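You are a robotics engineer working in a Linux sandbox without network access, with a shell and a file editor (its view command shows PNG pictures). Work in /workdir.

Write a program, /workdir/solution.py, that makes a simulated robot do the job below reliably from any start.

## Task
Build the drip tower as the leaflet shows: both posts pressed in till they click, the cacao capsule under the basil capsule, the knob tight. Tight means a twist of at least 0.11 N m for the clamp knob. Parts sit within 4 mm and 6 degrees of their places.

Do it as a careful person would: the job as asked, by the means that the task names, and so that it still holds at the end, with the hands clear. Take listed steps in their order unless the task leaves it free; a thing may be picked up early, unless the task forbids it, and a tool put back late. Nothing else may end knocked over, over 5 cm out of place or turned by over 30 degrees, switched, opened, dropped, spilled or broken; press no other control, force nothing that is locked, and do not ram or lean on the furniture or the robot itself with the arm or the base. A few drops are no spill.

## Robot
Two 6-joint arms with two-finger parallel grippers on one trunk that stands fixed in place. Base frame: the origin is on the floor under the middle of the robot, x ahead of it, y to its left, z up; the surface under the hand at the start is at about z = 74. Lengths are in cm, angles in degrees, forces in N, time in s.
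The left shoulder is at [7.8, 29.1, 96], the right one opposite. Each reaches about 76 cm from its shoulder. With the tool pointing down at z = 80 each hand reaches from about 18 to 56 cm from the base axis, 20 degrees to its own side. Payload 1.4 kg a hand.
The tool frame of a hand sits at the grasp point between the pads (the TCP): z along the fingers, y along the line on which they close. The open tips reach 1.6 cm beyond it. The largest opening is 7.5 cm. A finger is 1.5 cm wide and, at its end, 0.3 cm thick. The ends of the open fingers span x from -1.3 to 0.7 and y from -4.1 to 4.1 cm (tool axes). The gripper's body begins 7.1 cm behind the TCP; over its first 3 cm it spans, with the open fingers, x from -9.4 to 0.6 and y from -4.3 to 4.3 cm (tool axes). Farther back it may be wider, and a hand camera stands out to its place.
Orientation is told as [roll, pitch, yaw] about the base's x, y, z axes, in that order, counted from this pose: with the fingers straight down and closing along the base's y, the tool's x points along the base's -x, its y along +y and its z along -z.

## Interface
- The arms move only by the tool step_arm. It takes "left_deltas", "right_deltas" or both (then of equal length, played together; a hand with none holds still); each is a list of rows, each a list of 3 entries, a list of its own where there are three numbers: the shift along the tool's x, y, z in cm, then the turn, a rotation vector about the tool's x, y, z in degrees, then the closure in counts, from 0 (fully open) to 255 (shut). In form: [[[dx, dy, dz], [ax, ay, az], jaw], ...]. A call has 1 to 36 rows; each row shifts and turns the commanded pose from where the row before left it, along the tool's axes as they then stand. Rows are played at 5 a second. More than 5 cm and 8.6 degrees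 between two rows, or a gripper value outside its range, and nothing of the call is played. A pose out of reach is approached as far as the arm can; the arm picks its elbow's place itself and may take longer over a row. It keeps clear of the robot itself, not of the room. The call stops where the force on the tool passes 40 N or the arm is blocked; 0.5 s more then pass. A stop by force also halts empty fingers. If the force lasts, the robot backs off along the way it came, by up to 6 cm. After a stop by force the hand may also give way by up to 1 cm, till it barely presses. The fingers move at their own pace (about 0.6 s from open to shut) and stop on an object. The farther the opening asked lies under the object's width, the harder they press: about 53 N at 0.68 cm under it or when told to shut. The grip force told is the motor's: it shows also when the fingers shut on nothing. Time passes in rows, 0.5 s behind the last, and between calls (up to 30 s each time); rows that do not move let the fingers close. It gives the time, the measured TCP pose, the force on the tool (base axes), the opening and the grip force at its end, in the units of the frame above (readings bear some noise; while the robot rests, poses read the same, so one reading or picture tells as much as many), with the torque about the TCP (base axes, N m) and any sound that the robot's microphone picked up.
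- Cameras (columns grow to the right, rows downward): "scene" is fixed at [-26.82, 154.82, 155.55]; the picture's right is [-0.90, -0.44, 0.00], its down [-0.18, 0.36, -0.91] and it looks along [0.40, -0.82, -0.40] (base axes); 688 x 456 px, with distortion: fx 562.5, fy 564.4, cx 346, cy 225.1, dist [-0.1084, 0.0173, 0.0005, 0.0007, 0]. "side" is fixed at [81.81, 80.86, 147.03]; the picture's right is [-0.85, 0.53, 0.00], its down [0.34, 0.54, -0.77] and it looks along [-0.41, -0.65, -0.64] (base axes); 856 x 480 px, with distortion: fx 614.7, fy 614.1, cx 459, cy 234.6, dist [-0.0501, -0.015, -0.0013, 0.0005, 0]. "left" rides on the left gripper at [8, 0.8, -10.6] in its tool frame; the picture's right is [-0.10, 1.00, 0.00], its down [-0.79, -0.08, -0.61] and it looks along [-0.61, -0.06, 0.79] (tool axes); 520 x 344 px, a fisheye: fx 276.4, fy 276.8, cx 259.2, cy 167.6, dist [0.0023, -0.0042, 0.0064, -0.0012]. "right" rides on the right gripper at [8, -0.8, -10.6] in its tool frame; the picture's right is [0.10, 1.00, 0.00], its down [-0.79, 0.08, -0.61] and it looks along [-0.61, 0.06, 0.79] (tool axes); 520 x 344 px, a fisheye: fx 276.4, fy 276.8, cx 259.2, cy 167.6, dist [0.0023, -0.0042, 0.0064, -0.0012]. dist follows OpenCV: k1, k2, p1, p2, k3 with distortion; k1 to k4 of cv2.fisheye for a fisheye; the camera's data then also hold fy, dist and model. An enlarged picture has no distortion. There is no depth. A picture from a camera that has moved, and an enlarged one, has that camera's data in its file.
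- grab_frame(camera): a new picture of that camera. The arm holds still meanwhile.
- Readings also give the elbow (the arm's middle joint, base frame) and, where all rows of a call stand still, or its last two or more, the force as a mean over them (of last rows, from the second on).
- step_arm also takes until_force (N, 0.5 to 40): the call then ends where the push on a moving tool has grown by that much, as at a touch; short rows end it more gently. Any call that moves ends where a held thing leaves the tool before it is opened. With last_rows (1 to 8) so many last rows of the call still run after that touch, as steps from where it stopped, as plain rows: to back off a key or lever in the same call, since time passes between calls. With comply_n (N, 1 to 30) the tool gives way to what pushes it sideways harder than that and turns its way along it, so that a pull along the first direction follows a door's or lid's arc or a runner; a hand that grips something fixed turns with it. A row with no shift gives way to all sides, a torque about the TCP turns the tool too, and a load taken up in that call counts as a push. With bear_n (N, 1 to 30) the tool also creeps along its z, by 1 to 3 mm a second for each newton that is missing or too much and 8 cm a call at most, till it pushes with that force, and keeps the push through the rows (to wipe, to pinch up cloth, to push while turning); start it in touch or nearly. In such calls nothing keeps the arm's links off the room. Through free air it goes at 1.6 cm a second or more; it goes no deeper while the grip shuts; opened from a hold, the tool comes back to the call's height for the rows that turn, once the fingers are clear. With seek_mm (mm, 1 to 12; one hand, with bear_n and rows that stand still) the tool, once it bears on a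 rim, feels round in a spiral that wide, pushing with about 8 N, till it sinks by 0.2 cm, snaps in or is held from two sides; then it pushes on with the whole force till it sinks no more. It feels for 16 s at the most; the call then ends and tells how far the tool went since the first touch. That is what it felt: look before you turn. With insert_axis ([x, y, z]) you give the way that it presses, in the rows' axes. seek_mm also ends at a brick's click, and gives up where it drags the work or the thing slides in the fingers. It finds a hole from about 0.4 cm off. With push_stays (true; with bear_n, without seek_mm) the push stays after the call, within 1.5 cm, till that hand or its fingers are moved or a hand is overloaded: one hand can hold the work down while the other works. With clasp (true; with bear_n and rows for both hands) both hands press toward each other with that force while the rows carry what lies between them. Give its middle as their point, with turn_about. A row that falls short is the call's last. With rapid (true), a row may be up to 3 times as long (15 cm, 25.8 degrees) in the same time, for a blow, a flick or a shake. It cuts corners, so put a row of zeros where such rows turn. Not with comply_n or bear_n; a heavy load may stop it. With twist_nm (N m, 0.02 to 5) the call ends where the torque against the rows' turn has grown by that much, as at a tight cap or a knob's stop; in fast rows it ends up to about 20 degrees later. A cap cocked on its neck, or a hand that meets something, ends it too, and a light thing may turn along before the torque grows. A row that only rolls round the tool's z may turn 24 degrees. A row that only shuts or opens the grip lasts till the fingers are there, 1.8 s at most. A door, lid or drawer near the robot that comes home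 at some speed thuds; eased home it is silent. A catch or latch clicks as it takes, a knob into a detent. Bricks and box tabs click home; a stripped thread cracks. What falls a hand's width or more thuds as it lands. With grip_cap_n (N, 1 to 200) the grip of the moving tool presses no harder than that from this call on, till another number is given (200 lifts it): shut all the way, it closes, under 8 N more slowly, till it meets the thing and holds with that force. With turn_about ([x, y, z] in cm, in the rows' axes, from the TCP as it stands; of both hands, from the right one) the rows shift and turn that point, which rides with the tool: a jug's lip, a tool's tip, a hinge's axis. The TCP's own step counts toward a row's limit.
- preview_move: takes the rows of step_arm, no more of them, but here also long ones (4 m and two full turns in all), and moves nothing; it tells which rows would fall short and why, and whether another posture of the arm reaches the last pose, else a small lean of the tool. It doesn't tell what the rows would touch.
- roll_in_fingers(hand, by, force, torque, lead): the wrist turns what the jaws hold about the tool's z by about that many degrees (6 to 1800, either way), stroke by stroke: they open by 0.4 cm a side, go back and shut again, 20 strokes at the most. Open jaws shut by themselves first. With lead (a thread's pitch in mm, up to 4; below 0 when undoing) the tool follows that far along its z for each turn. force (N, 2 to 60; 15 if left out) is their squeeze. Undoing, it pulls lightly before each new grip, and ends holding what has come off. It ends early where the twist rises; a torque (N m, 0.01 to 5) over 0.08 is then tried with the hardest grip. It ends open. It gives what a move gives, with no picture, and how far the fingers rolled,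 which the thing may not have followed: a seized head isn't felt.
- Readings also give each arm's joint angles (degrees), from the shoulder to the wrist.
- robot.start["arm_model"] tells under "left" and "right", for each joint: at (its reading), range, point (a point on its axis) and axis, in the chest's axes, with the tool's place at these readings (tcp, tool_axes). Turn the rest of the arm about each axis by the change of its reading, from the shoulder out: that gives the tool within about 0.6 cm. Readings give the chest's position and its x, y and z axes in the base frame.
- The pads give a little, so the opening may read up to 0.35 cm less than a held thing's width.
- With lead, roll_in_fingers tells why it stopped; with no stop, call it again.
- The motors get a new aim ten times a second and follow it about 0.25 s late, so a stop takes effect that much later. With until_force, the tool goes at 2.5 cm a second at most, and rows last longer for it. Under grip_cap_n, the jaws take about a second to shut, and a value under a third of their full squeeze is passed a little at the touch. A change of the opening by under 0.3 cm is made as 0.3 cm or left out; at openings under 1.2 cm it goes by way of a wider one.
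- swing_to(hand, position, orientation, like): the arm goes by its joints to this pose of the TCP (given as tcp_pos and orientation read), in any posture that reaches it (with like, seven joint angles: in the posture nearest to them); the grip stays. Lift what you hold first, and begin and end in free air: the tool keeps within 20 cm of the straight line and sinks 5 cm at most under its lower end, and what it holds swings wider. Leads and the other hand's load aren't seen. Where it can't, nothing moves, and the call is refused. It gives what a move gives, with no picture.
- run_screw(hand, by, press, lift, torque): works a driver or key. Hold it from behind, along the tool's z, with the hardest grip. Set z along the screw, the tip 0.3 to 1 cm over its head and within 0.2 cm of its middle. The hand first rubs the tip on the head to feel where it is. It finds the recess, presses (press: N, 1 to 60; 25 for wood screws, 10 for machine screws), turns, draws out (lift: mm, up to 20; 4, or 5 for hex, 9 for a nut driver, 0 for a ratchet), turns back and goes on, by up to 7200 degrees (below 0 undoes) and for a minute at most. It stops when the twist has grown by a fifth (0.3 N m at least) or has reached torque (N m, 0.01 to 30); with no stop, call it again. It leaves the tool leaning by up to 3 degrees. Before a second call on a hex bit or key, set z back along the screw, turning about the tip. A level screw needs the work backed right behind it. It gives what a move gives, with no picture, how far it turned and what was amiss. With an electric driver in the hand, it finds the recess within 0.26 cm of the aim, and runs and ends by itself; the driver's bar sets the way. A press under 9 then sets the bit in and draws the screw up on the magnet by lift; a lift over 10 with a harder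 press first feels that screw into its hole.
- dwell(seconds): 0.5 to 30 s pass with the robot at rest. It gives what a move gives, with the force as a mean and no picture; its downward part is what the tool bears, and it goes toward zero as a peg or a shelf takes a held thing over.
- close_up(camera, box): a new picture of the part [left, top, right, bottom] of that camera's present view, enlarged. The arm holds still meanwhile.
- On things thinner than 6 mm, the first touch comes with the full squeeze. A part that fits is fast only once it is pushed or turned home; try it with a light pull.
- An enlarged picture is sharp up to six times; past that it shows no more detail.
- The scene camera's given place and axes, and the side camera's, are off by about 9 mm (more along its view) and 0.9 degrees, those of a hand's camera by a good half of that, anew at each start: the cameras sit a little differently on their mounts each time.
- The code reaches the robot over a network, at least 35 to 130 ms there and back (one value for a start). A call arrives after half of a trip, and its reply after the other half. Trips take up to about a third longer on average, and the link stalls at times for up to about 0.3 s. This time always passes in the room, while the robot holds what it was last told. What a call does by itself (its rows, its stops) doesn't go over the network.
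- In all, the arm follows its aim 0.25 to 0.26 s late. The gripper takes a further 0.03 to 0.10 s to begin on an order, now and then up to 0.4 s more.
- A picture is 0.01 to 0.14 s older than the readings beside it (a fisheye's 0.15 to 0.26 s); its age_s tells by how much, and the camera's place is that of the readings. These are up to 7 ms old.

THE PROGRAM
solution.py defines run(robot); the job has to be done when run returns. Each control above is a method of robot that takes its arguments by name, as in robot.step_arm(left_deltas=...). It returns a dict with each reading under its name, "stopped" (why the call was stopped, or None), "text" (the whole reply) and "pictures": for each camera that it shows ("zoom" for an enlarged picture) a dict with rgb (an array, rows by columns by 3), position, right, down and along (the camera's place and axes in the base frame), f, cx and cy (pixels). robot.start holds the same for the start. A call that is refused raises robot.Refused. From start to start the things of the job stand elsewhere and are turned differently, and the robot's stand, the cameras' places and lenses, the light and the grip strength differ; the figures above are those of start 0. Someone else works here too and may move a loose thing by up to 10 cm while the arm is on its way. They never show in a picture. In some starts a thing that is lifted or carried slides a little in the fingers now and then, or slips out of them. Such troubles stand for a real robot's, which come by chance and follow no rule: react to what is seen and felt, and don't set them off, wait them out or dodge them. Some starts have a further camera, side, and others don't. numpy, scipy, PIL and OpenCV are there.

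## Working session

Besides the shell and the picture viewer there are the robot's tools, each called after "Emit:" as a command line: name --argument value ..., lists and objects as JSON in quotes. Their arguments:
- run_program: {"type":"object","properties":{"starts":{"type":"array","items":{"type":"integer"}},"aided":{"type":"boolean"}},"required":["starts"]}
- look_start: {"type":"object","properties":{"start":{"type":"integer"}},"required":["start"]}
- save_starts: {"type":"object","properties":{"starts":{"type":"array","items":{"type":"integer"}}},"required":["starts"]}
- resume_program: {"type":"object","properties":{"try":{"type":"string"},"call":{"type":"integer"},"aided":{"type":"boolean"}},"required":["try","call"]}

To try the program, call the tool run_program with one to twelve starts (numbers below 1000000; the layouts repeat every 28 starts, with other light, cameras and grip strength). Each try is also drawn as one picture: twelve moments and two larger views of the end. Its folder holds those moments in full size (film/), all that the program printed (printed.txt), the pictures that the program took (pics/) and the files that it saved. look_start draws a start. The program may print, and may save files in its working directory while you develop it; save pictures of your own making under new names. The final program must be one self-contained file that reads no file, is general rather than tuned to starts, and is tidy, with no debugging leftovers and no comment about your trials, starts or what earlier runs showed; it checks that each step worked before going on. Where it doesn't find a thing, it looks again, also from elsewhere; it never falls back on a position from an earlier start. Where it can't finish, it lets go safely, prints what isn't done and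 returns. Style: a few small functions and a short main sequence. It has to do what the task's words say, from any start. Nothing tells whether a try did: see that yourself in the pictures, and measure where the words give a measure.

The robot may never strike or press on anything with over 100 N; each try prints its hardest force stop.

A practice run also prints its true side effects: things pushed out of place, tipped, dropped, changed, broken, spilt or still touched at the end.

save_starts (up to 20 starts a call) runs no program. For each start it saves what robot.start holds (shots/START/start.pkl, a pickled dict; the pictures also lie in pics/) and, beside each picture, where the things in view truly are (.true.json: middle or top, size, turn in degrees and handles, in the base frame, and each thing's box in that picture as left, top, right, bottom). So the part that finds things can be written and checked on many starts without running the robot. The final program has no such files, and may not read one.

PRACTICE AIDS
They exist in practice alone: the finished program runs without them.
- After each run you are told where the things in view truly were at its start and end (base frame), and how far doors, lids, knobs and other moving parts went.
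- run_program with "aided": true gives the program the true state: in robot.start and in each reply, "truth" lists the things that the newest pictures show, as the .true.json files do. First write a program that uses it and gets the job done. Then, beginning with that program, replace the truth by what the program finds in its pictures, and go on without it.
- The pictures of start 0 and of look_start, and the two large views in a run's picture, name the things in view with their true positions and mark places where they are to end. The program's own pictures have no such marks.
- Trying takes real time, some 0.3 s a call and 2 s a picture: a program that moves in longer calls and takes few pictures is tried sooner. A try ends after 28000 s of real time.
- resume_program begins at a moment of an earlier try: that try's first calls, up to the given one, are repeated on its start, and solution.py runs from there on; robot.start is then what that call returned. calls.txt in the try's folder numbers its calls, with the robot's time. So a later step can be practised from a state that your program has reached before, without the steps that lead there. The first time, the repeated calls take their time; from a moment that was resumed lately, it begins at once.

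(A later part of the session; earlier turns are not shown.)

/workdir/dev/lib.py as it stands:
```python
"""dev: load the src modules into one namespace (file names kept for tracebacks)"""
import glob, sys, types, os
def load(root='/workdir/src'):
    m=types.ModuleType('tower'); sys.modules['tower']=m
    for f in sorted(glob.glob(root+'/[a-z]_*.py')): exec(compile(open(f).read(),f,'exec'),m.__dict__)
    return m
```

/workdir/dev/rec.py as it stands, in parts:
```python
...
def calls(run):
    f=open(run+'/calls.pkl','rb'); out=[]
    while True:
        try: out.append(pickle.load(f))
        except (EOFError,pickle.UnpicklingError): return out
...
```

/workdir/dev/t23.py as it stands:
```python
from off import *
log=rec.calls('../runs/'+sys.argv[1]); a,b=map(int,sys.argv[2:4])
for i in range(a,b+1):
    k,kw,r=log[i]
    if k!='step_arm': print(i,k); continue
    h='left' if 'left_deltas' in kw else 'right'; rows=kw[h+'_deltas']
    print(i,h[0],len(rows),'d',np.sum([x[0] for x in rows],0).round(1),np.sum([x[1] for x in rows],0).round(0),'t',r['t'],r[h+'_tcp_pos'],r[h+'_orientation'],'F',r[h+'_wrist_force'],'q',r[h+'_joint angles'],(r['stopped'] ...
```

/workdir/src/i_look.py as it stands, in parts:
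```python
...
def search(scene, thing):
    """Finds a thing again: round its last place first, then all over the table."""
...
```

```bash
cd /workdir/dev; export OMP_NUM_THREADS=1 OPENBLAS_NUM_THREADS=1; ./lg 025_start21 124 151 | cut -c1-150; python t23.py 025_start21 128 146 | cut -c1-170; ./lg 023_start33 575 640 | grep -v -E "push|drop " | cut -c1-170 | head -30;  ./lg 023_start33 988 1030 | grep -v -E "push|drop " | cut -c1-170 | head -30
```

```text
 124 look left base:.80/144 post:.96/24 rack:.87/34
 126 push [-.23 .07 .4 .12 -1.09 .36] F [-2.5, 1.2, 6.0] w 4.5 z 78.00 
 129 push [. -.56 -.02 -.27 .49 -.29] F [5.6, 3.8, 4.3] w 2.85 z 77.98 foot [57.77 2.48 73.95] lean .5
 130 push [-.1 -.9 -.01 -.24 .39 -.1] F [2.6, 7.9, 3.7] w 2.85 z 77.93 foot [57.63 2.5 73.9] lean .4
 131 push [-.09 -.91 -.08 .12 .4 .43] F [1.8, 8.9, 3.2] w 2.85 z 77.88 foot [57.49 2.5 73.85] lean .4
 132 push [-.05 -.78 -.11 .12 .7 .44] F [4.2, 10.8, 5.4] w 2.85 z 77.88 foot [57.29 2.35 73.83] lean .7
 133 push [-.05 -.39 -.12 -.7 .14 .74] F [9.0, 10.1, 7.0] w 2.85 z 77.87 foot [56.72 1.96 73.78] lean 1.0
 134 !! Stopped stopped in row 2 (left hand): the arm was blocked; the commanded pose is now the measured one
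 135 !! Stopped stopped in row 18 (left hand): the arm was blocked; the commanded pose is now the measured one
 136 push [-.2 .45 .07 -1.71 .33 .89] F [10.2, 5.1, 5.2] w 2.8 z 77.96 foot [54.52 .79 73.8] lean 2.0
 137 push [.08 -.26 -.1 -.23 1.24 .06] F [5.8, 5.5, 4.5] w 2.8 z 77.97 foot [54.2 .46 73.89] lean 1.3
 138 push [.09 -.29 -.04 .3 1.25 .62] F [10.5, 3.1, 4.1] w 2.82 z 78.02 foot [53.77 .26 73.95] lean 1.3
 139 push [.09 -.24 .04 .1 1.14 .41] F [14.0, 1.1, 3.6] w 2.82 z 78.09 foot [53.29 .07 74.02] lean 1.2
 140 push [.15 -.28 .05 .35 1.31 .28] F [12.0, 1.5, 4.3] w 2.83 z 78.13 foot [52.88 -.15 74.08] lean 1.3
 141 push [.16 -.15 .11 -.25 1.26 .09] F [13.2, 1.5, 3.2] w 2.83 z 78.18 foot [52.32 -.42 74.1] lean 1.3
 142 push [.26 -.13 .08 -.28 1.7 .15] F [13.7, 2.8, 4.1] w 2.85 z 78.22 foot [51.73 -.79 74.12] lean 1.7
 143 !! Stopped stopped in row 3 (left hand): the arm was blocked; the commanded pose is now the measured one
 144 !! Stopped stopped in row 16 (left hand): the arm was blocked; the commanded pose is now the measured one
 145 !! Stopped stopped in row 15 (left hand): the held thing left the tool; the commanded pose is now the measured one
 146 let_go left 2.80
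 151 look left base:.10/158 arm:.88/51
128 l 2 d [0. 0. 0.] [0. 0. 0.] t 159.2 [56.46, -1.5, 77.62] [-3.2, -31.9, -52.6] F [-3.7, 2.4, 5.8] q [29.2, 70.0, 0.0, 44.1, 37.3, 74.9, -20.4]  
129 l 7 d [ 0.9 -5.   0.4] [ 7.  3. -2.] t 161.2 [56.09, -1.73, 77.59] [-3.3, -32.4, -52.9] F [5.6, 3.8, 4.3] q [29.5, 68.5, 0.0, 47.1, 35.3, 74.7, -20.3]  
130 l 2 d [ 0.5 -1.3  0.3] [ 2.  1. -1.] t 162.3 [55.96, -1.71, 77.54] [-3.4, -32.3, -52.9] F [2.6, 7.9, 3.7] q [29.6, 68.4, 0.0, 47.6, 35.1, 74.6, -20.3]  
131 l 3 d [ 0.6 -1.5  0.3] [3. 1. 0.] t 163.6 [55.81, -1.71, 77.49] [-3.4, -32.3, -52.9] F [1.8, 8.9, 3.2] q [29.6, 67.9, 0.0, 48.6, 34.6, 74.6, -20.3]  
132 l 3 d [ 0.4 -1.4  0.4] [ 2.  1. -1.] t 164.8 [55.6, -1.84, 77.48] [-3.4, -32.6, -52.9] F [4.2, 10.8, 5.4] q [29.8, 67.1, 0.0, 50.4, 33.2, 74.6, -20.1]  
133 l 3 d [ 0.6 -1.4  0.4] [ 2.  1. -1.] t 166.1 [55.08, -2.21, 77.49] [-4.4, -32.0, -52.6] F [9.0, 10.1, 7.0] q [30.3, 67.2, 0.0, 49.9, 34.3, 74.3, -19.5]  
134 l 2 d [ 0.8 -0.9  0.2] [2. 1. 2.] t 167.7 [55.39, -2.31, 77.7] [-1.6, -33.1, -55.3] F [6.2, -3.4, 1.5] q [30.6, 66.1, 0.0, 52.1, 31.7, 75.3, -21.2] stopped in row 2 (
135 l 18 d [  6.6 -10.4   3.6] [ 19.  14. -10.] t 172.4 [54.2, -2.85, 77.83] [-4.9, -32.1, -53.3] F [7.6, -5.5, 0.4] q [31.1, 65.7, 0.0, 52.2, 33.6, 73.8, -19.4] stopped 
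136 l 16 d [ 6.  -9.2  3.3] [17. 11. -1.] t 176.2 [52.55, -3.14, 77.6] [-5.7, -32.3, -56.4] F [10.2, 5.1, 5.2] q [31.8, 63.1, 0.0, 57.9, 31.3, 71.8, -21.8]  
137 l 5 d [-0.1  0.4 -0.6] [-1. -2.  7.] t 177.9 [51.72, -3.25, 77.58] [-3.9, -33.5, -62.1] F [5.8, 5.5, 4.5] q [32.2, 60.6, 0.0, 63.0, 28.3, 70.6, -26.1]  
138 l 3 d [ 1.  -1.1  0. ] [3. 1. 2.] t 179.1 [51.01, -3.27, 77.65] [-3.9, -33.7, -65.7] F [10.5, 3.1, 4.1] q [32.4, 59.7, 0.0, 64.5, 28.6, 68.9, -29.3]  
139 l 3 d [ 0.5 -0.9  0. ] [2. 0. 3.] t 180.6 [50.25, -3.24, 77.74] [-4.1, -33.8, -69.5] F [14.0, 1.1, 3.6] q [32.4, 59.1, 0.0, 65.3, 29.9, 66.9, -33.0]  
140 l 3 d [ 0.4 -0.9 -0. ] [3. 0. 3.] t 181.8 [49.55, -3.22, 77.8] [-3.9, -34.2, -73.5] F [12.0, 1.5, 4.3] q [32.6, 58.2, 0.0, 66.9, 30.2, 65.2, -36.6]  
141 l 3 d [ 0.5 -0.9  0. ] [3. 0. 2.] t 183.1 [48.74, -3.2, 77.89] [-4.5, -34.4, -77.5] F [13.2, 1.5, 3.2] q [32.6, 58.0, 0.0, 66.8, 32.5, 63.1, -40.9]  
142 l 3 d [ 0.4 -0.8 -0.1] [2. 0. 3.] t 184.3 [47.91, -3.24, 77.96] [-4.7, -35.1, -81.7] F [13.7, 2.8, 4.1] q [32.6, 57.4, 0.0, 67.9, 33.7, 60.8, -45.1]  
143 l 3 d [ 0.5 -0.7 -0.1] [2. 1. 3.] t 186.2 [47.64, -3.34, 78.17] [-3.6, -35.7, -86.0] F [-0.1, -0.3, 1.6] q [32.7, 57.1, 0.0, 68.0, 34.6, 59.8, -48.8] stopped in row 3
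144 l 16 d [ 4.7 -9.7  3.9] [21.  8. -9.] t 190.5 [46.78, -3.2, 78.27] [-4.5, -34.9, -88.6] F [2.4, -1.6, 1.5] q [33.1, 57.2, 0.0, 67.0, 38.2, 59.0, -52.1] stopped in row
145 l 15 d [ 3.6 -9.3  4.1] [20.  5. -6.] t 194.1 [37.22, -2.05, 75.91] [-24.2, -30.1, -85.7] F [1.1, 0.0, -0.1] q [36.3, 58.1, 0.0, 72.3, 50.6, 52.1, -56.3] stopped in r
146 l 1 d [0. 0. 0.] [ 0.  0. -0.] t 194.9 [37.45, -2.08, 75.92] [-23.6, -30.3, -85.9] F [0.2, 0.2, 0.0] q [36.2, 58.0, 0.0, 72.3, 50.1, 52.3, -56.3]  
 576 look left glas:.53/108 lid:.42/32
 577 look left glas:.68/108 lid:.60/29 rack:.91/88
 580 look left glas:.59/108 lid:.50/30
 584 !! Lost the infusion glass is not where it was
 584 clear_hands
 585 let_go left 5.51
 589 advance infusion glass
 589 search infusion glass
 602 missing ['infusion glass'] leaning [('rum reservoir', 27)]
 602 survey_all
 988 advance large ring arm
 988 take large ring arm right tilt40 cost3.6
 991 look right arm:.88/149 base:.97/22 knob:.91/15
 994 look right arm:.85/151 base:.97/28 knob:.90/15
 999 !! Stopped stopped in row 4 (right hand): the held thing left the tool; the commanded pose is now the measured one
 999 clear_hands
1001 let_go right .00
1004 advance large ring arm
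1004 search large ring arm
1016 missing [] leaning [('rum reservoir', 27), ('basil capsule', 8)]
1017 advance large ring arm
1017 take large ring arm right tilt40 cost6.6
1020 look right arm:.88/148 base:.98/22 knob:.80/15
1023 look right arm:.85/161 base:.98/29 knob:.87/16
1030 look right arm:.84/109 base:.97/20
1030 held w 1.68 f 51.2 [.19 . -.14 .03 -.91 .01]
1030 insert right large ring arm
```

```bash
cd /workdir/dev; export OMP_NUM_THREADS=1 OPENBLAS_NUM_THREADS=1; ./lg 023_start33 565 720 | grep -v -E "push|drop " | cut -c1-200 | head -40; cat > t33.py <<'E'
"""t33.py RUN name a b: truth of a thing at each picture"""
from off import *
log=rec.calls('../runs/'+sys.argv[1]); last=None
for i in range(int(sys.argv[3]),min(int(sys.argv[4]),len(log))):
    for t in log[i][2].get('truth') or []:
        if sys.argv[2] in t['name'] and (t['centre'],t['tilt'])!=last: last=t['centre'],t['tilt']; print(i,log[i][2].get('t'),t['name'],*last)
E
python t33.py 023_start33 glass 0 720; python t33.py 022_start14 "rum res" 0 1100; python t33.py 023_start33 "large ring" 0 1030
```

```text
 567 TEXT ['heard: snap']
 567 let_go left 2.70
 572 look left post:.89/85 base:1.01/11 arm:.99/34
 572 seated short post None [.01 -.03 .14] lean 1.3 yaw 90.7 z 88.21 true [44.3, -3.7, 94.7] yaw-100.0 tilt0 z[88.1, 101.2]
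 573 advance infusion glass
 573 take infusion glass left tilt20 cost2.4
 576 look left glas:.53/108 lid:.42/32
 577 look left glas:.68/108 lid:.60/29 rack:.91/88
 580 look left glas:.59/108 lid:.50/30
 584 !! Lost the infusion glass is not where it was
 584 clear_hands
 585 let_go left 5.51
 589 advance infusion glass
 589 search infusion glass
 602 missing ['infusion glass'] leaning [('rum reservoir', 27)]
 602 survey_all
 690 missing [] leaning [('rum reservoir', 27)]
 690 advance infusion glass
 690 take infusion glass left tilt35 cost2.1
 693 look left glas:.87/111
 696 look left glas:.95/109
 703 look left glas:.88/98
 703 held w 5.12 f 25.3 [-.31 -.11 .03 -1.33 1.18 -.05]
 703 insert left infusion glass
 706 line_up left infusion glass
 708 look left arm:.94/90 glas:.85/95 funn:.89/18 post:.92/24
 709 look right arm:1.00/81 glas:.94/76 funn:.83/47
 712 look left arm:.83/92 glas:.84/96 funn:.71/19 post:.87/25 post:.95/19
 713 look right arm:1.00/77 glas:.95/67 funn:.92/40
 716 look left arm:.82/92 glas:.82/96 funn:.84/18 post:.95/24
 717 look right arm:1.00/77 glas:.92/69 funn:.94/40
0 0.0 infusion glass [66.8, 34.3, 77.4] 0
699 948.4 infusion glass [66.7, 34.4, 77.5] 2
701 950.8 infusion glass [66.2, 34.3, 78.0] 3
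704 958.8 infusion glass [35.8, -1.6, 93.8] 1
705 960.0 infusion glass [35.8, -1.7, 93.0] 1
710 970.3 infusion glass [35.9, -2.1, 92.3] 2
714 974.5 infusion glass [36.0, -2.0, 92.5] 1
718 977.1 infusion glass [35.9, -1.9, 92.1] 1
719 978.3 infusion glass [36.0, -1.9, 91.6] 1
0 0.0 rum reservoir [40.0, 39.1, 77.4] 27
740 952.1 rum reservoir [41.2, 39.6, 76.3] 10
741 953.1 rum reservoir [41.8, 39.3, 74.3] 0
743 960.4 rum reservoir [45.9, 36.1, 74.3] 0
744 961.5 rum reservoir [46.5, 35.7, 74.3] 0
745 965.9 rum reservoir [48.4, 33.9, 74.3] 0
746 966.9 rum reservoir [49.0, 33.6, 74.3] 0
747 None rum reservoir [49.1, 33.6, 75.1] 0
748 None rum reservoir [49.1, 33.4, 74.3] 0
749 969.2 rum reservoir [50.3, 32.7, 74.3] 0
750 971.2 rum reservoir [51.1, 31.8, 74.3] 0
751 973.1 rum reservoir [52.0, 30.9, 74.3] 0
752 974.2 rum reservoir [52.4, 30.2, 74.3] 0
753 None rum reservoir [52.4, 30.1, 74.3] 0
754 None rum reservoir [52.5, 30.1, 74.3] 0
755 975.5 rum reservoir [53.2, 29.8, 75.1] 0
756 976.5 rum reservoir [53.6, 29.2, 74.5] 0
757 977.5 rum reservoir [54.2, 29.1, 74.3] 0
758 978.6 rum reservoir [54.8, 28.6, 74.7] 0
759 979.8 rum reservoir [55.3, 28.0, 74.3] 0
760 980.8 rum reservoir [55.7, 27.6, 74.6] 0
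761 981.7 rum reservoir [56.3, 27.3, 75.0] 0
762 982.7 rum reservoir [56.7, 26.8, 74.3] 0
763 988.0 rum reservoir [59.4, 24.9, 74.3] 0
764 989.2 rum reservoir [59.4, 24.5, 75.1] 0
765 990.2 rum reservoir [81.9, 55.1, 80.8] 84
766 991.3 rum reservoir [60.2, 56.7, 77.4] 75
767 994.0 rum reservoir [51.8, 59.5, 77.3] 77
1005 1562.2 rum reservoir [51.6, 59.7, 77.2] 80
1007 1564.6 rum reservoir [51.4, 59.5, 77.9] 81
1010 1573.9 rum reservoir [40.6, -2.1, 115.6] 13
1011 1575.5 rum reservoir [36.3, -3.3, 103.0] 2
1012 1576.6 rum reservoir [36.3, -3.4, 102.5] 2
1013 1581.0 rum reservoir [36.3, -3.4, 102.4] 2
1017 1584.8 rum reservoir [36.3, -3.6, 102.7] 2
1018 1587.0 rum reservoir [36.3, -3.6, 102.6] 1
1022 1590.6 rum reservoir [36.5, -3.6, 102.6] 1
1026 1592.9 rum reservoir [36.5, -3.5, 102.1] 1
1027 1594.1 rum reservoir [36.5, -3.5, 101.5] 1
1028 1595.2 rum reservoir [36.5, -3.5, 100.9] 1
1029 1596.6 rum reservoir [36.5, -3.5, 100.2] 1
1030 1597.6 rum reservoir [36.6, -3.6, 99.9] 1
1031 1598.5 rum reservoir [36.6, -3.6, 99.9] 2
0 0.0 large ring arm [49.3, -20.7, 74.8] 0
970 1337.8 large ring arm [49.4, -21.0, 74.8] 0
972 1340.2 large ring arm [49.0, -21.1, 76.0] 1
975 1344.8 large ring arm [41.5, -22.5, 77.9] 0
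978 1347.7 large ring arm [41.5, -22.5, 75.7] 1
979 1348.9 large ring arm [41.7, -22.5, 75.3] 0
980 1349.9 large ring arm [41.7, -22.5, 74.8] 0
981 1351.0 large ring arm [41.8, -22.5, 74.8] 0
997 1369.9 large ring arm [41.8, -22.4, 74.8] 0
999 1372.9 large ring arm [41.6, -22.5, 74.8] 0
1026 1414.3 large ring arm [41.6, -22.4, 74.8] 0
1028 1416.8 large ring arm [41.3, -22.4, 76.2] 1
```

```bash
cd /workdir/dev; cat > t34.py <<'E'
"""drag statistics"""
import re,glob,sys,numpy as np
for f in sum((sorted(glob.glob(f'../runs/{r}*/log.txt')) for r in sys.argv[1:]),[]):
    on=False
    for l in open(f):
        if re.search(r'\d+ +drag ',l): on=True; z=[]; le=[]; bl=0; sl=0; F=[]; hand=l.split()[2]
        if not on: continue
        g=re.search(r'F \[(.*?)\].*foot \[(.*?)\] lean (\S+)',l)
        if g: z.append(float(g[2].split()[2])); le.append(float(g[3])); F.append(np.hypot(*eval(g[1])[:2]))
        bl+='blocked' in l; sl+='left the tool' in l
        if 'let_go' in l:
            on=False
            if z: print(f.split('/')[2],hand[0],len(z),f'z0 {z[0]-74:.2f} max {max(z)-74:.2f} last {z[-1]-74:.2f} lean {max(le)} F {np.median(F):.0f}/{max(F):.0f} blocked {bl}','SLIP'*sl)
E
python t34.py 023 025
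```

```text
023_start28 l 25 z0 0.10 max 0.12 last 0.05 lean 1.1 F 12/14 blocked 0 
023_start31 r 20 z0 0.04 max 0.10 last 0.04 lean 1.0 F 4/7 blocked 0 
023_start31 r 8 z0 0.07 max 0.07 last -0.03 lean 1.3 F 8/10 blocked 0 
023_start33 l 25 z0 0.02 max 0.04 last -0.08 lean 0.9 F 12/14 blocked 0 
023_start34 l 18 z0 0.08 max 0.16 last 0.16 lean 1.0 F 13/15 blocked 0 
023_start37 l 17 z0 0.09 max 0.20 last 0.16 lean 3.1 F 14/19 blocked 3 
023_start40 l 34 z0 0.10 max 0.11 last 0.02 lean 1.3 F 12/16 blocked 0 
023_start47 l 12 z0 0.07 max 0.16 last 0.16 lean 1.0 F 4/10 blocked 0 
023_start47 r 20 z0 0.04 max 0.18 last 0.18 lean 1.0 F 3/5 blocked 0 
023_start47 r 8 z0 0.01 max 0.08 last 0.04 lean 1.0 F 6/8 blocked 0 
025_start20 l 29 z0 0.02 max 0.17 last 0.17 lean 2.1 F 13/16 blocked 4 
025_start21 l 12 z0 -0.05 max 0.12 last 0.12 lean 2.0 F 11/14 blocked 4 SLIP
025_start21 r 4 z0 0.22 max 0.22 last 0.18 lean 2.2 F 10/12 blocked 7 SLIP
025_start21 r 24 z0 0.05 max 0.05 last -0.13 lean 0.9 F 11/14 blocked 0 
025_start21 r 6 z0 0.11 max 0.12 last 0.09 lean 1.2 F 8/9 blocked 0 
025_start22 l 28 z0 0.08 max 0.16 last -0.06 lean 1.7 F 11/17 blocked 0 
025_start23 r 23 z0 0.03 max 0.08 last -0.14 lean 1.2 F 11/14 blocked 2 
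025_start24 l 28 z0 0.09 max 0.10 last 0.07 lean 1.0 F 12/14 blocked 1 
025_start25 r 21 z0 0.05 max 0.05 last -0.07 lean 1.1 F 8/10 blocked 0 
025_start25 r 6 z0 0.04 max 0.06 last 0.05 lean 0.8 F 7/10 blocked 0 
025_start26 l 9 z0 0.06 max 0.10 last 0.03 lean 3.8 F 13/15 blocked 16 
025_start27 r 9 z0 -0.05 max 0.03 last -0.05 lean 1.0 F 8/11 blocked 0 
```

```bash
cd /workdir; ls; ls dev; wc -l src/*.py
```

```text
dev
pics
runs
shots
solution.py
src
start0
tmp
__pycache__
armmodel.py
ba.pkl
ba.py
bench.py
bot2.py
build.py
cal4.py
cfg.json
dry.py
ed.py
fing.py
geo.py
harness.py
kin.py
kin0.py
lay2.py
layouts.py
lg
lib.py
mem.py
mem2.py
mont.py
mv.py
off.py
parts0.py
ph.py
ph2.py
ph3.py
raw.py
rec.py
s1.py
s2.py
s3.py
s4.py
sba.py
t1.py
t10.py
t11.py
t12.py
t13.py
t14.py
t15.py
t16.py
t17.py
t18.py
t19.py
t2.py
t20.py
t20b.py
t21.py
t22.py
t23.py
t24.py
t25.py
t3.py
t30.py
t31.py
t32.py
t33.py
t34.py
t4.py
t5.py
t6.py
t7.py
t8.py
t9.py
view.py
x_knob.py
x_photo.py
x_sunk.py
   152 src/a_math.py
   169 src/b_shapes.py
    76 src/c_parts.py
   163 src/d_world.py
   193 src/e_vision.py
   160 src/f_scene.py
   223 src/g_arm.py
   277 src/h_find.py
   107 src/i_look.py
   131 src/j_grasp.py
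   133 src/k_handle.py
   118 src/l_base.py
    96 src/l_pull.py
   187 src/m_build.py
    90 src/z_main.py
  2275 total
```

```bash
cd /workdir; cat src/a_math.py src/g_arm.py
```

```text
"""Builds the drip tower with both arms, guided by the two hand cameras.

One Kalman filter holds the pose of every part and the errors of both arms; it is fed by fitting the parts'
edges to pictures. Lengths are in cm, angles in degrees, forces in N. Poses are 4x4 matrices.
"""
import itertools
import re
from collections import namedtuple
from contextlib import contextmanager, suppress
from functools import cached_property, lru_cache

import cv2
import numpy as np
from scipy.sparse.csgraph import dijkstra
from scipy.spatial import ConvexHull
from scipy.spatial.transform import Rotation

inv, norm = np.linalg.inv, np.linalg.norm
X, Y, Z = range(3)
UP = np.array([0, 0, 1.0])
TABLE = 74.0
DEG = np.pi / 180


class Trouble(Exception):
    """A step did not work."""


# ---------------------------------------------------------------- poses

def shift(x=0.0, y=0.0, z=0.0):
    T = np.zeros(np.broadcast(x, y, z).shape + (4, 4)) + np.eye(4)
    T[..., X, 3], T[..., Y, 3], T[..., Z, 3] = x, y, z
    return T


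def turn(axis, degrees):
    a, i, j = np.radians(degrees), (axis + 1) % 3, (axis + 2) % 3
    T = np.zeros(np.shape(a) + (4, 4)) + np.eye(4)
    T[..., i, i] = T[..., j, j] = np.cos(a)
    T[..., j, i], T[..., i, j] = np.sin(a), -np.sin(a)
    return T


def pose(R, p):
    T = shift(*p)
    T[:3, :3] = R
    return T


def twist(d):
    """The pose made of the shift d[:3] and the rotation vector d[3:] (radians)."""
    return pose(Rotation.from_rotvec(d[3:]).as_matrix(), d[:3])


def between(A, B):
    """The twist that takes pose A to pose B, in A's axes."""
    D = inv(A) @ B
    return np.concatenate([D[..., :3, 3], Rotation.from_matrix(D[..., :3, :3]).as_rotvec()], -1)


def apply(T, points):
    return points @ np.swapaxes(T[..., :3, :3], -1, -2) + (T[:3, 3] if T.ndim == 2 else T[..., None, :3, 3])


def adjoint(T):
    """Maps a twist in T's axes to one in the base frame."""
    R = T[:3, :3]
    return np.block([[R, np.cross(T[:3, 3], R.T).T], [np.zeros((3, 3)), R]])


def heading(T):
    return np.degrees(np.arctan2(T[..., Y, X], T[..., X, X]))


def lean(T):
    return np.degrees(np.arccos(np.clip(T[..., Z, Z], -1, 1)))


def wrap(degrees, period=360):
    return (degrees + period / 2) % period - period / 2


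def spread(sideways, up, tilt, yaw):
    """Standard deviations of a pose, from cm and degrees."""
    return np.array([sideways, sideways, up, tilt * DEG, tilt * DEG, yaw * DEG])


def pointing(azimuth, tilt):
    """A tool that points down, leaning forward by tilt toward azimuth."""
    return turn(Z, azimuth) @ turn(Y, 180 - np.asarray(tilt, float))


# ---------------------------------------------------------------- kinematics of one arm (side: left 1, right -1)

LOWER = np.array([-148, -88, 18, -88, 2, -118.])
UPPER = np.array([173, 118, 175, 88, 178, 118.])
JOINT_AXES = (Z, Y, Y, Y, X, Z)
UPPER_ARM, FOREARM, WRIST_LINK, ELBOW_BEND = 26.4, 25.225, 7.4, 13.77
WRIST_TO_TOOL = shift(4.4, 0, 16.63)


def shoulder(side):
    return shift(6, 30 * side, 96)


def senses(side):
    return np.array([-side, 1, 1, 1, -side, -side])


def links(side, q):
    """The frames behind the six joints and the tool's frame, seen from the shoulder."""
    angles = (q - [0, 0, ELBOW_BEND, -ELBOW_BEND, 90, 0]) * senses(side)
    steps = shift(), shift(2), shift(z=UPPER_ARM), shift(z=FOREARM), shift(z=WRIST_LINK), shift()
    frames = [np.eye(4)]
    for j, (step, axis) in enumerate(zip(steps, JOINT_AXES)):
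        frames.append(frames[-1] @ step @ turn(axis, angles[..., j]))
    return np.stack(frames[1:] + [frames[-1] @ WRIST_TO_TOOL], -3)


def joint_lines(side, frames):
    """A point on each joint's axis, and the axis."""
    axes = np.stack([frames[..., j, :3, axis] for j, axis in enumerate(JOINT_AXES)], -2)
    return frames[..., :6, :3, 3], axes * senses(side)[:, None]


def solve_joints(side, T):
    """The joint angles for the tool pose T seen from the shoulder; nan where it is out of reach."""
    x, y, z = np.moveaxis((T @ inv(WRIST_TO_TOOL))[..., :3, 3], -1, 0)
    swing = np.arctan2(y, x)
    M = turn(Z, -np.degrees(swing)) @ T
    pitch = np.arctan2(M[..., X, Z], M[..., Z, Z]) % (2 * np.pi)
    r, z = np.hypot(x, y) - 2 - WRIST_LINK * np.sin(pitch), z - WRIST_LINK * np.cos(pitch)
    k = (r * r + z * z - UPPER_ARM ** 2 - FOREARM ** 2) / (2 * UPPER_ARM * FOREARM)
    elbow = np.arccos(np.where(np.abs(k) <= 1, k, np.nan))
    lift = np.arctan2(r, z) - np.arctan2(FOREARM * np.sin(elbow), UPPER_ARM + FOREARM * np.cos(elbow))
    angles = np.stack([swing, lift, elbow, pitch - lift - elbow, -np.arcsin(np.clip(M[..., Y, Z], -1, 1)),
                       np.arctan2(M[..., Y, X], M[..., Y, Y])], -1)
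    return np.degrees(angles) * senses(side) + [0, 0, ELBOW_BEND, -ELBOW_BEND, 90, 0]


def joint_room(q):
    """How far the joints are from their limits, negative where q can't be reached; 1 cm of reach counts as 8 degrees."""
    reserve = (UPPER_ARM + FOREARM) * (1 - np.cos((q[..., 2] - ELBOW_BEND) * DEG / 2))
    return np.nan_to_num(np.minimum(np.minimum(q - LOWER, UPPER - q).min(-1), 8 * reserve), nan=-99)


def gravity_levers(side, q):
    """The lever of the hand's weight about each joint, in units of 30 cm."""
    frames = links(side, q)
    points, axes = joint_lines(side, frames)
    return -np.cross(axes, (frames[..., 5, :, :] @ shift(z=7))[..., None, :3, 3] - points)[..., Z] / 30


# ---------------------------------------------------------------- moving an arm

TRAVEL = np.array([.8, .8, .6, .45, .35, .22])        # cm of the hand's travel per degree of each joint
STIFFNESS = np.array([157, 157, 157, 23, 17.5, 17.5])  # N cm per degree
SLACK = np.array([.5, .9, .9, 1, 1, 1])               # degrees that surely overcome a joint's friction
ROW_UNITS = np.repeat([1, 1 / DEG], 3)
FULL_OPENING = 7.5


class Stopped(Trouble):
    """The robot has ended a move early."""


def extent(moves):
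    """The size of twists in cm, with two degrees counting as one cm."""
    return np.maximum(norm(moves[..., :3], axis=-1), norm(moves[..., 3:], axis=-1) / DEG / 2)


def eased(length):
    """Fractions of a move that starts and ends gently and has steps of at most 1 / length."""
    u = np.linspace(0, 1, 1 + int(np.ceil(1.3 * length + 1e-6)))[1:]
    return u - .3 * np.sin(2 * np.pi * u) / (2 * np.pi)


class Arm(ArmModel):
    def __init__(self, robot, scene, name):
        super().__init__(scene.belief, 1 if name == 'left' else -1)
        self.robot, self.scene, self.name, self.opening = robot, scene, name, FULL_OPENING
        self.random = np.random.default_rng(0)
        scene.arms.append(self)
        self.read(robot.start)
        self.lens = as_picture(robot.start['pictures'][name])
        self.start_afresh()

    def start_afresh(self):
        """At the start and after a stop, the commanded pose is the measured one."""
        self.command, self.sent, self.bias = self.q, links(self.side, self.q)[6], np.zeros(6)

    @property
    def other(self):
        return next(arm for arm in self.scene.arms if arm is not self)

    @property
    def held(self):
        return next((thing for thing in self.scene.known() if thing.holder is self), None)

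    @property
    def home(self):
        return shift(30, 47 * self.side, 102) @ pointing(30 * self.side, 20)

    def read(self, reply):
        R = Rotation.from_euler('xyz', reply[self.name + '_orientation'], degrees=True).as_matrix()
        self.read_pose(pose(R, reply[self.name + '_tcp_pos']) @ pointing(0, 0))
        self.width, self.squeeze = reply[self.name + '_gripper_width'], reply[self.name + '_finger_force']

    def read_pose(self, T):
        q = solve_joints(self.side, inv(shoulder(self.side)) @ T)
        if np.isfinite(q).all():
            self.set_joints(q)

    def row_to(self, q):
        """The robot rounds rows to hundredths; each row makes up for what those before it have lost."""
        row = (between(self.sent, links(self.side, q)[6]) * ROW_UNITS).round(2)
        self.command, self.sent = q, self.sent @ twist(row / ROW_UNITS)
        return [row[:3].tolist(), row[3:].tolist(), round(255 * (1 - self.opening / FULL_OPENING))]

    def play(self, path, **options):
        """Sends the joint readings of path as rows."""
        for first in range(0, len(path), 36):
            before = self.command, self.sent
            try:
                reply = self.robot.step_arm(**{self.name + '_deltas': [*map(self.row_to, path[first:first + 36])]}, **options)
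            except self.robot.Refused as refusal:
                self.command, self.sent = before
                raise Trouble(str(refusal)) from refusal
            self.scene.note(reply, at_rest=False)
            if reply['stopped']:
                self.start_afresh()
                raise Stopped(reply['stopped'])

    def by_joints(self, a, b, step):
        """A path from posture a to posture b on which the tool makes about step cm a row."""
        tools = links(self.side, np.linspace(a, b, 9))[:, 6]
        return a + np.outer(eased(8 * extent(between(tools[:-1], tools[1:])).max() / step), b - a)

    def slide(self, T, step=1.0, load=0):
        """Moves the tool straight to T, about step cm a row; load is added to the joints' aim."""
        start = self.tool_at(self.command)
        move = between(start, self.tool_at(self.reach(T) + self.bias + load))
        self.play(self.reach(np.array([start @ twist(u * move) for u in eased(extent(move) / step)])))

    def reach(self, T):
        q = self.joints_for(T)
        if np.min(joint_room(q)) < 0:
            raise Trouble(f'the {self.name} arm cannot reach that far')
        return q

    def aim(self, T, step=1.0):
        """Slides to T through free air, and learns how far friction and weight hold the joints back on such a way."""
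        self.slide(T, step)
        self.bias = self.bias + self.reach(T) - self.q

    def drop_to(self, T, tip):
        """Comes down to T from a little higher till the tip is in place. Each time, the joints run and lag alike."""
        goal = self.reach(T)
        away = self.reach(shift(z=1.2) @ T) - goal
        for gain in (1, .7, .5, .5):
            far = goal + self.bias + np.where(away < -.05, -1, 1) * np.maximum(np.abs(away), SLACK)
            self.play(np.vstack([self.by_joints(self.command, far, 1), far, self.by_joints(far, goal + self.bias, .4)]))
            self.bias = self.bias + gain * (goal - self.q)
            if norm((apply(self.pose, tip) - apply(T, tip)) * [1, 1, .3]) < .07:
                return

    def wiggle(self, centre, radius, yaw):
        """Circles and twists round the present aim, so that a part that has caught at centre slips in."""
        u = np.linspace(0, 1, 25)[1:]
        swell = np.sin(np.pi * u).clip(0) ** .5
        x, y = radius * swell * [np.cos(5 * np.pi * u), np.sin(5 * np.pi * u)]
        moves = shift(*centre) @ shift(x, y) @ turn(Z, yaw * swell * np.sin(8 * np.pi * u)) @ shift(*-centre)
        self.play(self.command + self.reach(moves @ self.pose) - self.reach(self.pose))

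    def load(self, point, force, torque=(0, 0, 0), q=None):
        """How far the joints give, in degrees, when the hand exerts a force (N) at the point and a torque (N cm)."""
        points, axes = joint_lines(self.side, self.frames(self.q if q is None else q))
        return (np.cross(axes, point - points) @ force + axes @ torque) / STIFFNESS

    def push(self, T, load, step=1.0):
        """Slides toward T with a load. Returns False if the robot has taken the arm for blocked and eased off."""
        try:
            self.slide(T, step, load)
        except Stopped as stop:
            if 'blocked' not in str(stop):
                raise
            return False
        return True

    def relax(self):
        """Takes back all push."""
        self.bias = np.zeros(6)
        with suppress(Stopped):
            self.slide(self.pose)

    def set_opening(self, opening, **options):
        self.opening = opening
        self.play(np.array([self.command] * 2), **options)

    def grip(self, force):
        """Shuts the fingers gently, then presses with this force."""
        for cap in sorted({min(force, 20), force}):
            self.set_opening(0, grip_cap_n=cap)

    def balls(self, q, width):
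        frames = self.frames(q)
        return np.concatenate([carry(frames[..., 6, :, :], gripper_balls(width)),
                               carry(frames[..., 2, :, :], FOREARM_BALLS), carry(frames[..., 3, :, :], MOTOR_BALL)], -2)

    def room(self, q, obstacles):
        """The clearance of the arm and its load at the postures q."""
        widths = {round(self.width, 1)} | (set() if self.held else {self.opening})
        balls = [self.balls(q, width) for width in widths]
        if self.held:
            balls.append(carry(self.tool_at(q) @ self.held.T, as_balls(self.held.shape.skin)))
        return clearance(np.concatenate(balls, -2), obstacles)

    def route(self, goal, margin):
        """Corners of a way to the posture goal that keeps a margin, except close to its ends."""
        obstacles, ends = self.scene.obstacles(self), np.array([self.q, goal])
        moves = [(shift(z=up), back) for up in (3, 8, 15, 24) for back in (0, 5, 13)]
        tools = [lift @ shift(*-back * outward) @ T for T in self.tool_at(ends) for lift, back in moves
                 for outward in [np.r_[(T - self.root.T)[:2, 3] / norm((T - self.root.T)[:2, 3]), 0]]]
        near = self.joints_for(np.array(tools + [self.home]))
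        near = near[joint_room(near) > 2]
        mixed = self.random.dirichlet(np.full(len(near), .05), 40) @ near + self.random.normal(0, 9, (40, 6))
        vias = np.vstack([near, mixed[joint_room(mixed) > 2]])
        nodes = np.vstack([ends, vias[self.room(vias, obstacles) > margin]])
        costs = norm((nodes[:, None] - nodes) * TRAVEL, axis=2) + 3
        tight, checked = self.room(ends, obstacles), set()
        while True:
            total, previous = dijkstra(costs, indices=1, return_predecessors=True)
            if not np.isfinite(total[0]):
                return None
            way = [0]
            while way[-1] != 1:
                way.append(previous[way[-1]])
            for a, b in set(zip(way, way[1:])) - checked:
                q = np.linspace(nodes[a], nodes[b], int(costs[a, b] / 1.2))
                need = np.min(tight - .15 + .08 * margin * norm((q[:, None] - ends) * TRAVEL, axis=2), 1)
                if (self.room(q, obstacles) < np.minimum(need, margin)).any():
                    costs[a, b] = costs[b, a] = np.inf
                    break
                checked.add((a, b))
            else:
                return nodes[way[1:]]

    def travel(self, T):
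        """Moves the tool to T round all that is known."""
        goal = self.reach(T)
        for margin in (3, 2, 1.2):
            way = self.route(goal, margin)
            if way is not None:
                self.bias = np.zeros(6)
                return self.play(np.vstack([self.by_joints(a, b, 3.5) for a, b in zip([self.command, *way], way)]))
        raise Trouble(f'there is no free way for the {self.name} arm')

    def park(self):
        if extent(between(self.pose, self.home)) > 3:
            self.travel(self.home)

    def rest(self, seconds):
        self.scene.note(self.robot.dwell(seconds=seconds), at_rest=True)

    def snap(self, box=None):
        """A view from the hand's camera, of all it sees or enlarged from a box."""
        if not self.scene.at_rest:
            self.rest(.5)
        reply = (self.robot.grab_frame(camera=self.name) if box is None else
                 self.robot.close_up(camera=self.name, box=[int(b) for b in box]))
        data = next(iter(reply['pictures'].values()))
        axes = Rotation.from_matrix(np.c_[data['right'], data['down'], data['along']]).as_matrix()
        self.read_pose(pose(axes, data['position']) @ inv(camera_mount(self.side)))
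        return View(self, as_picture(data), self.scene.arms)
```

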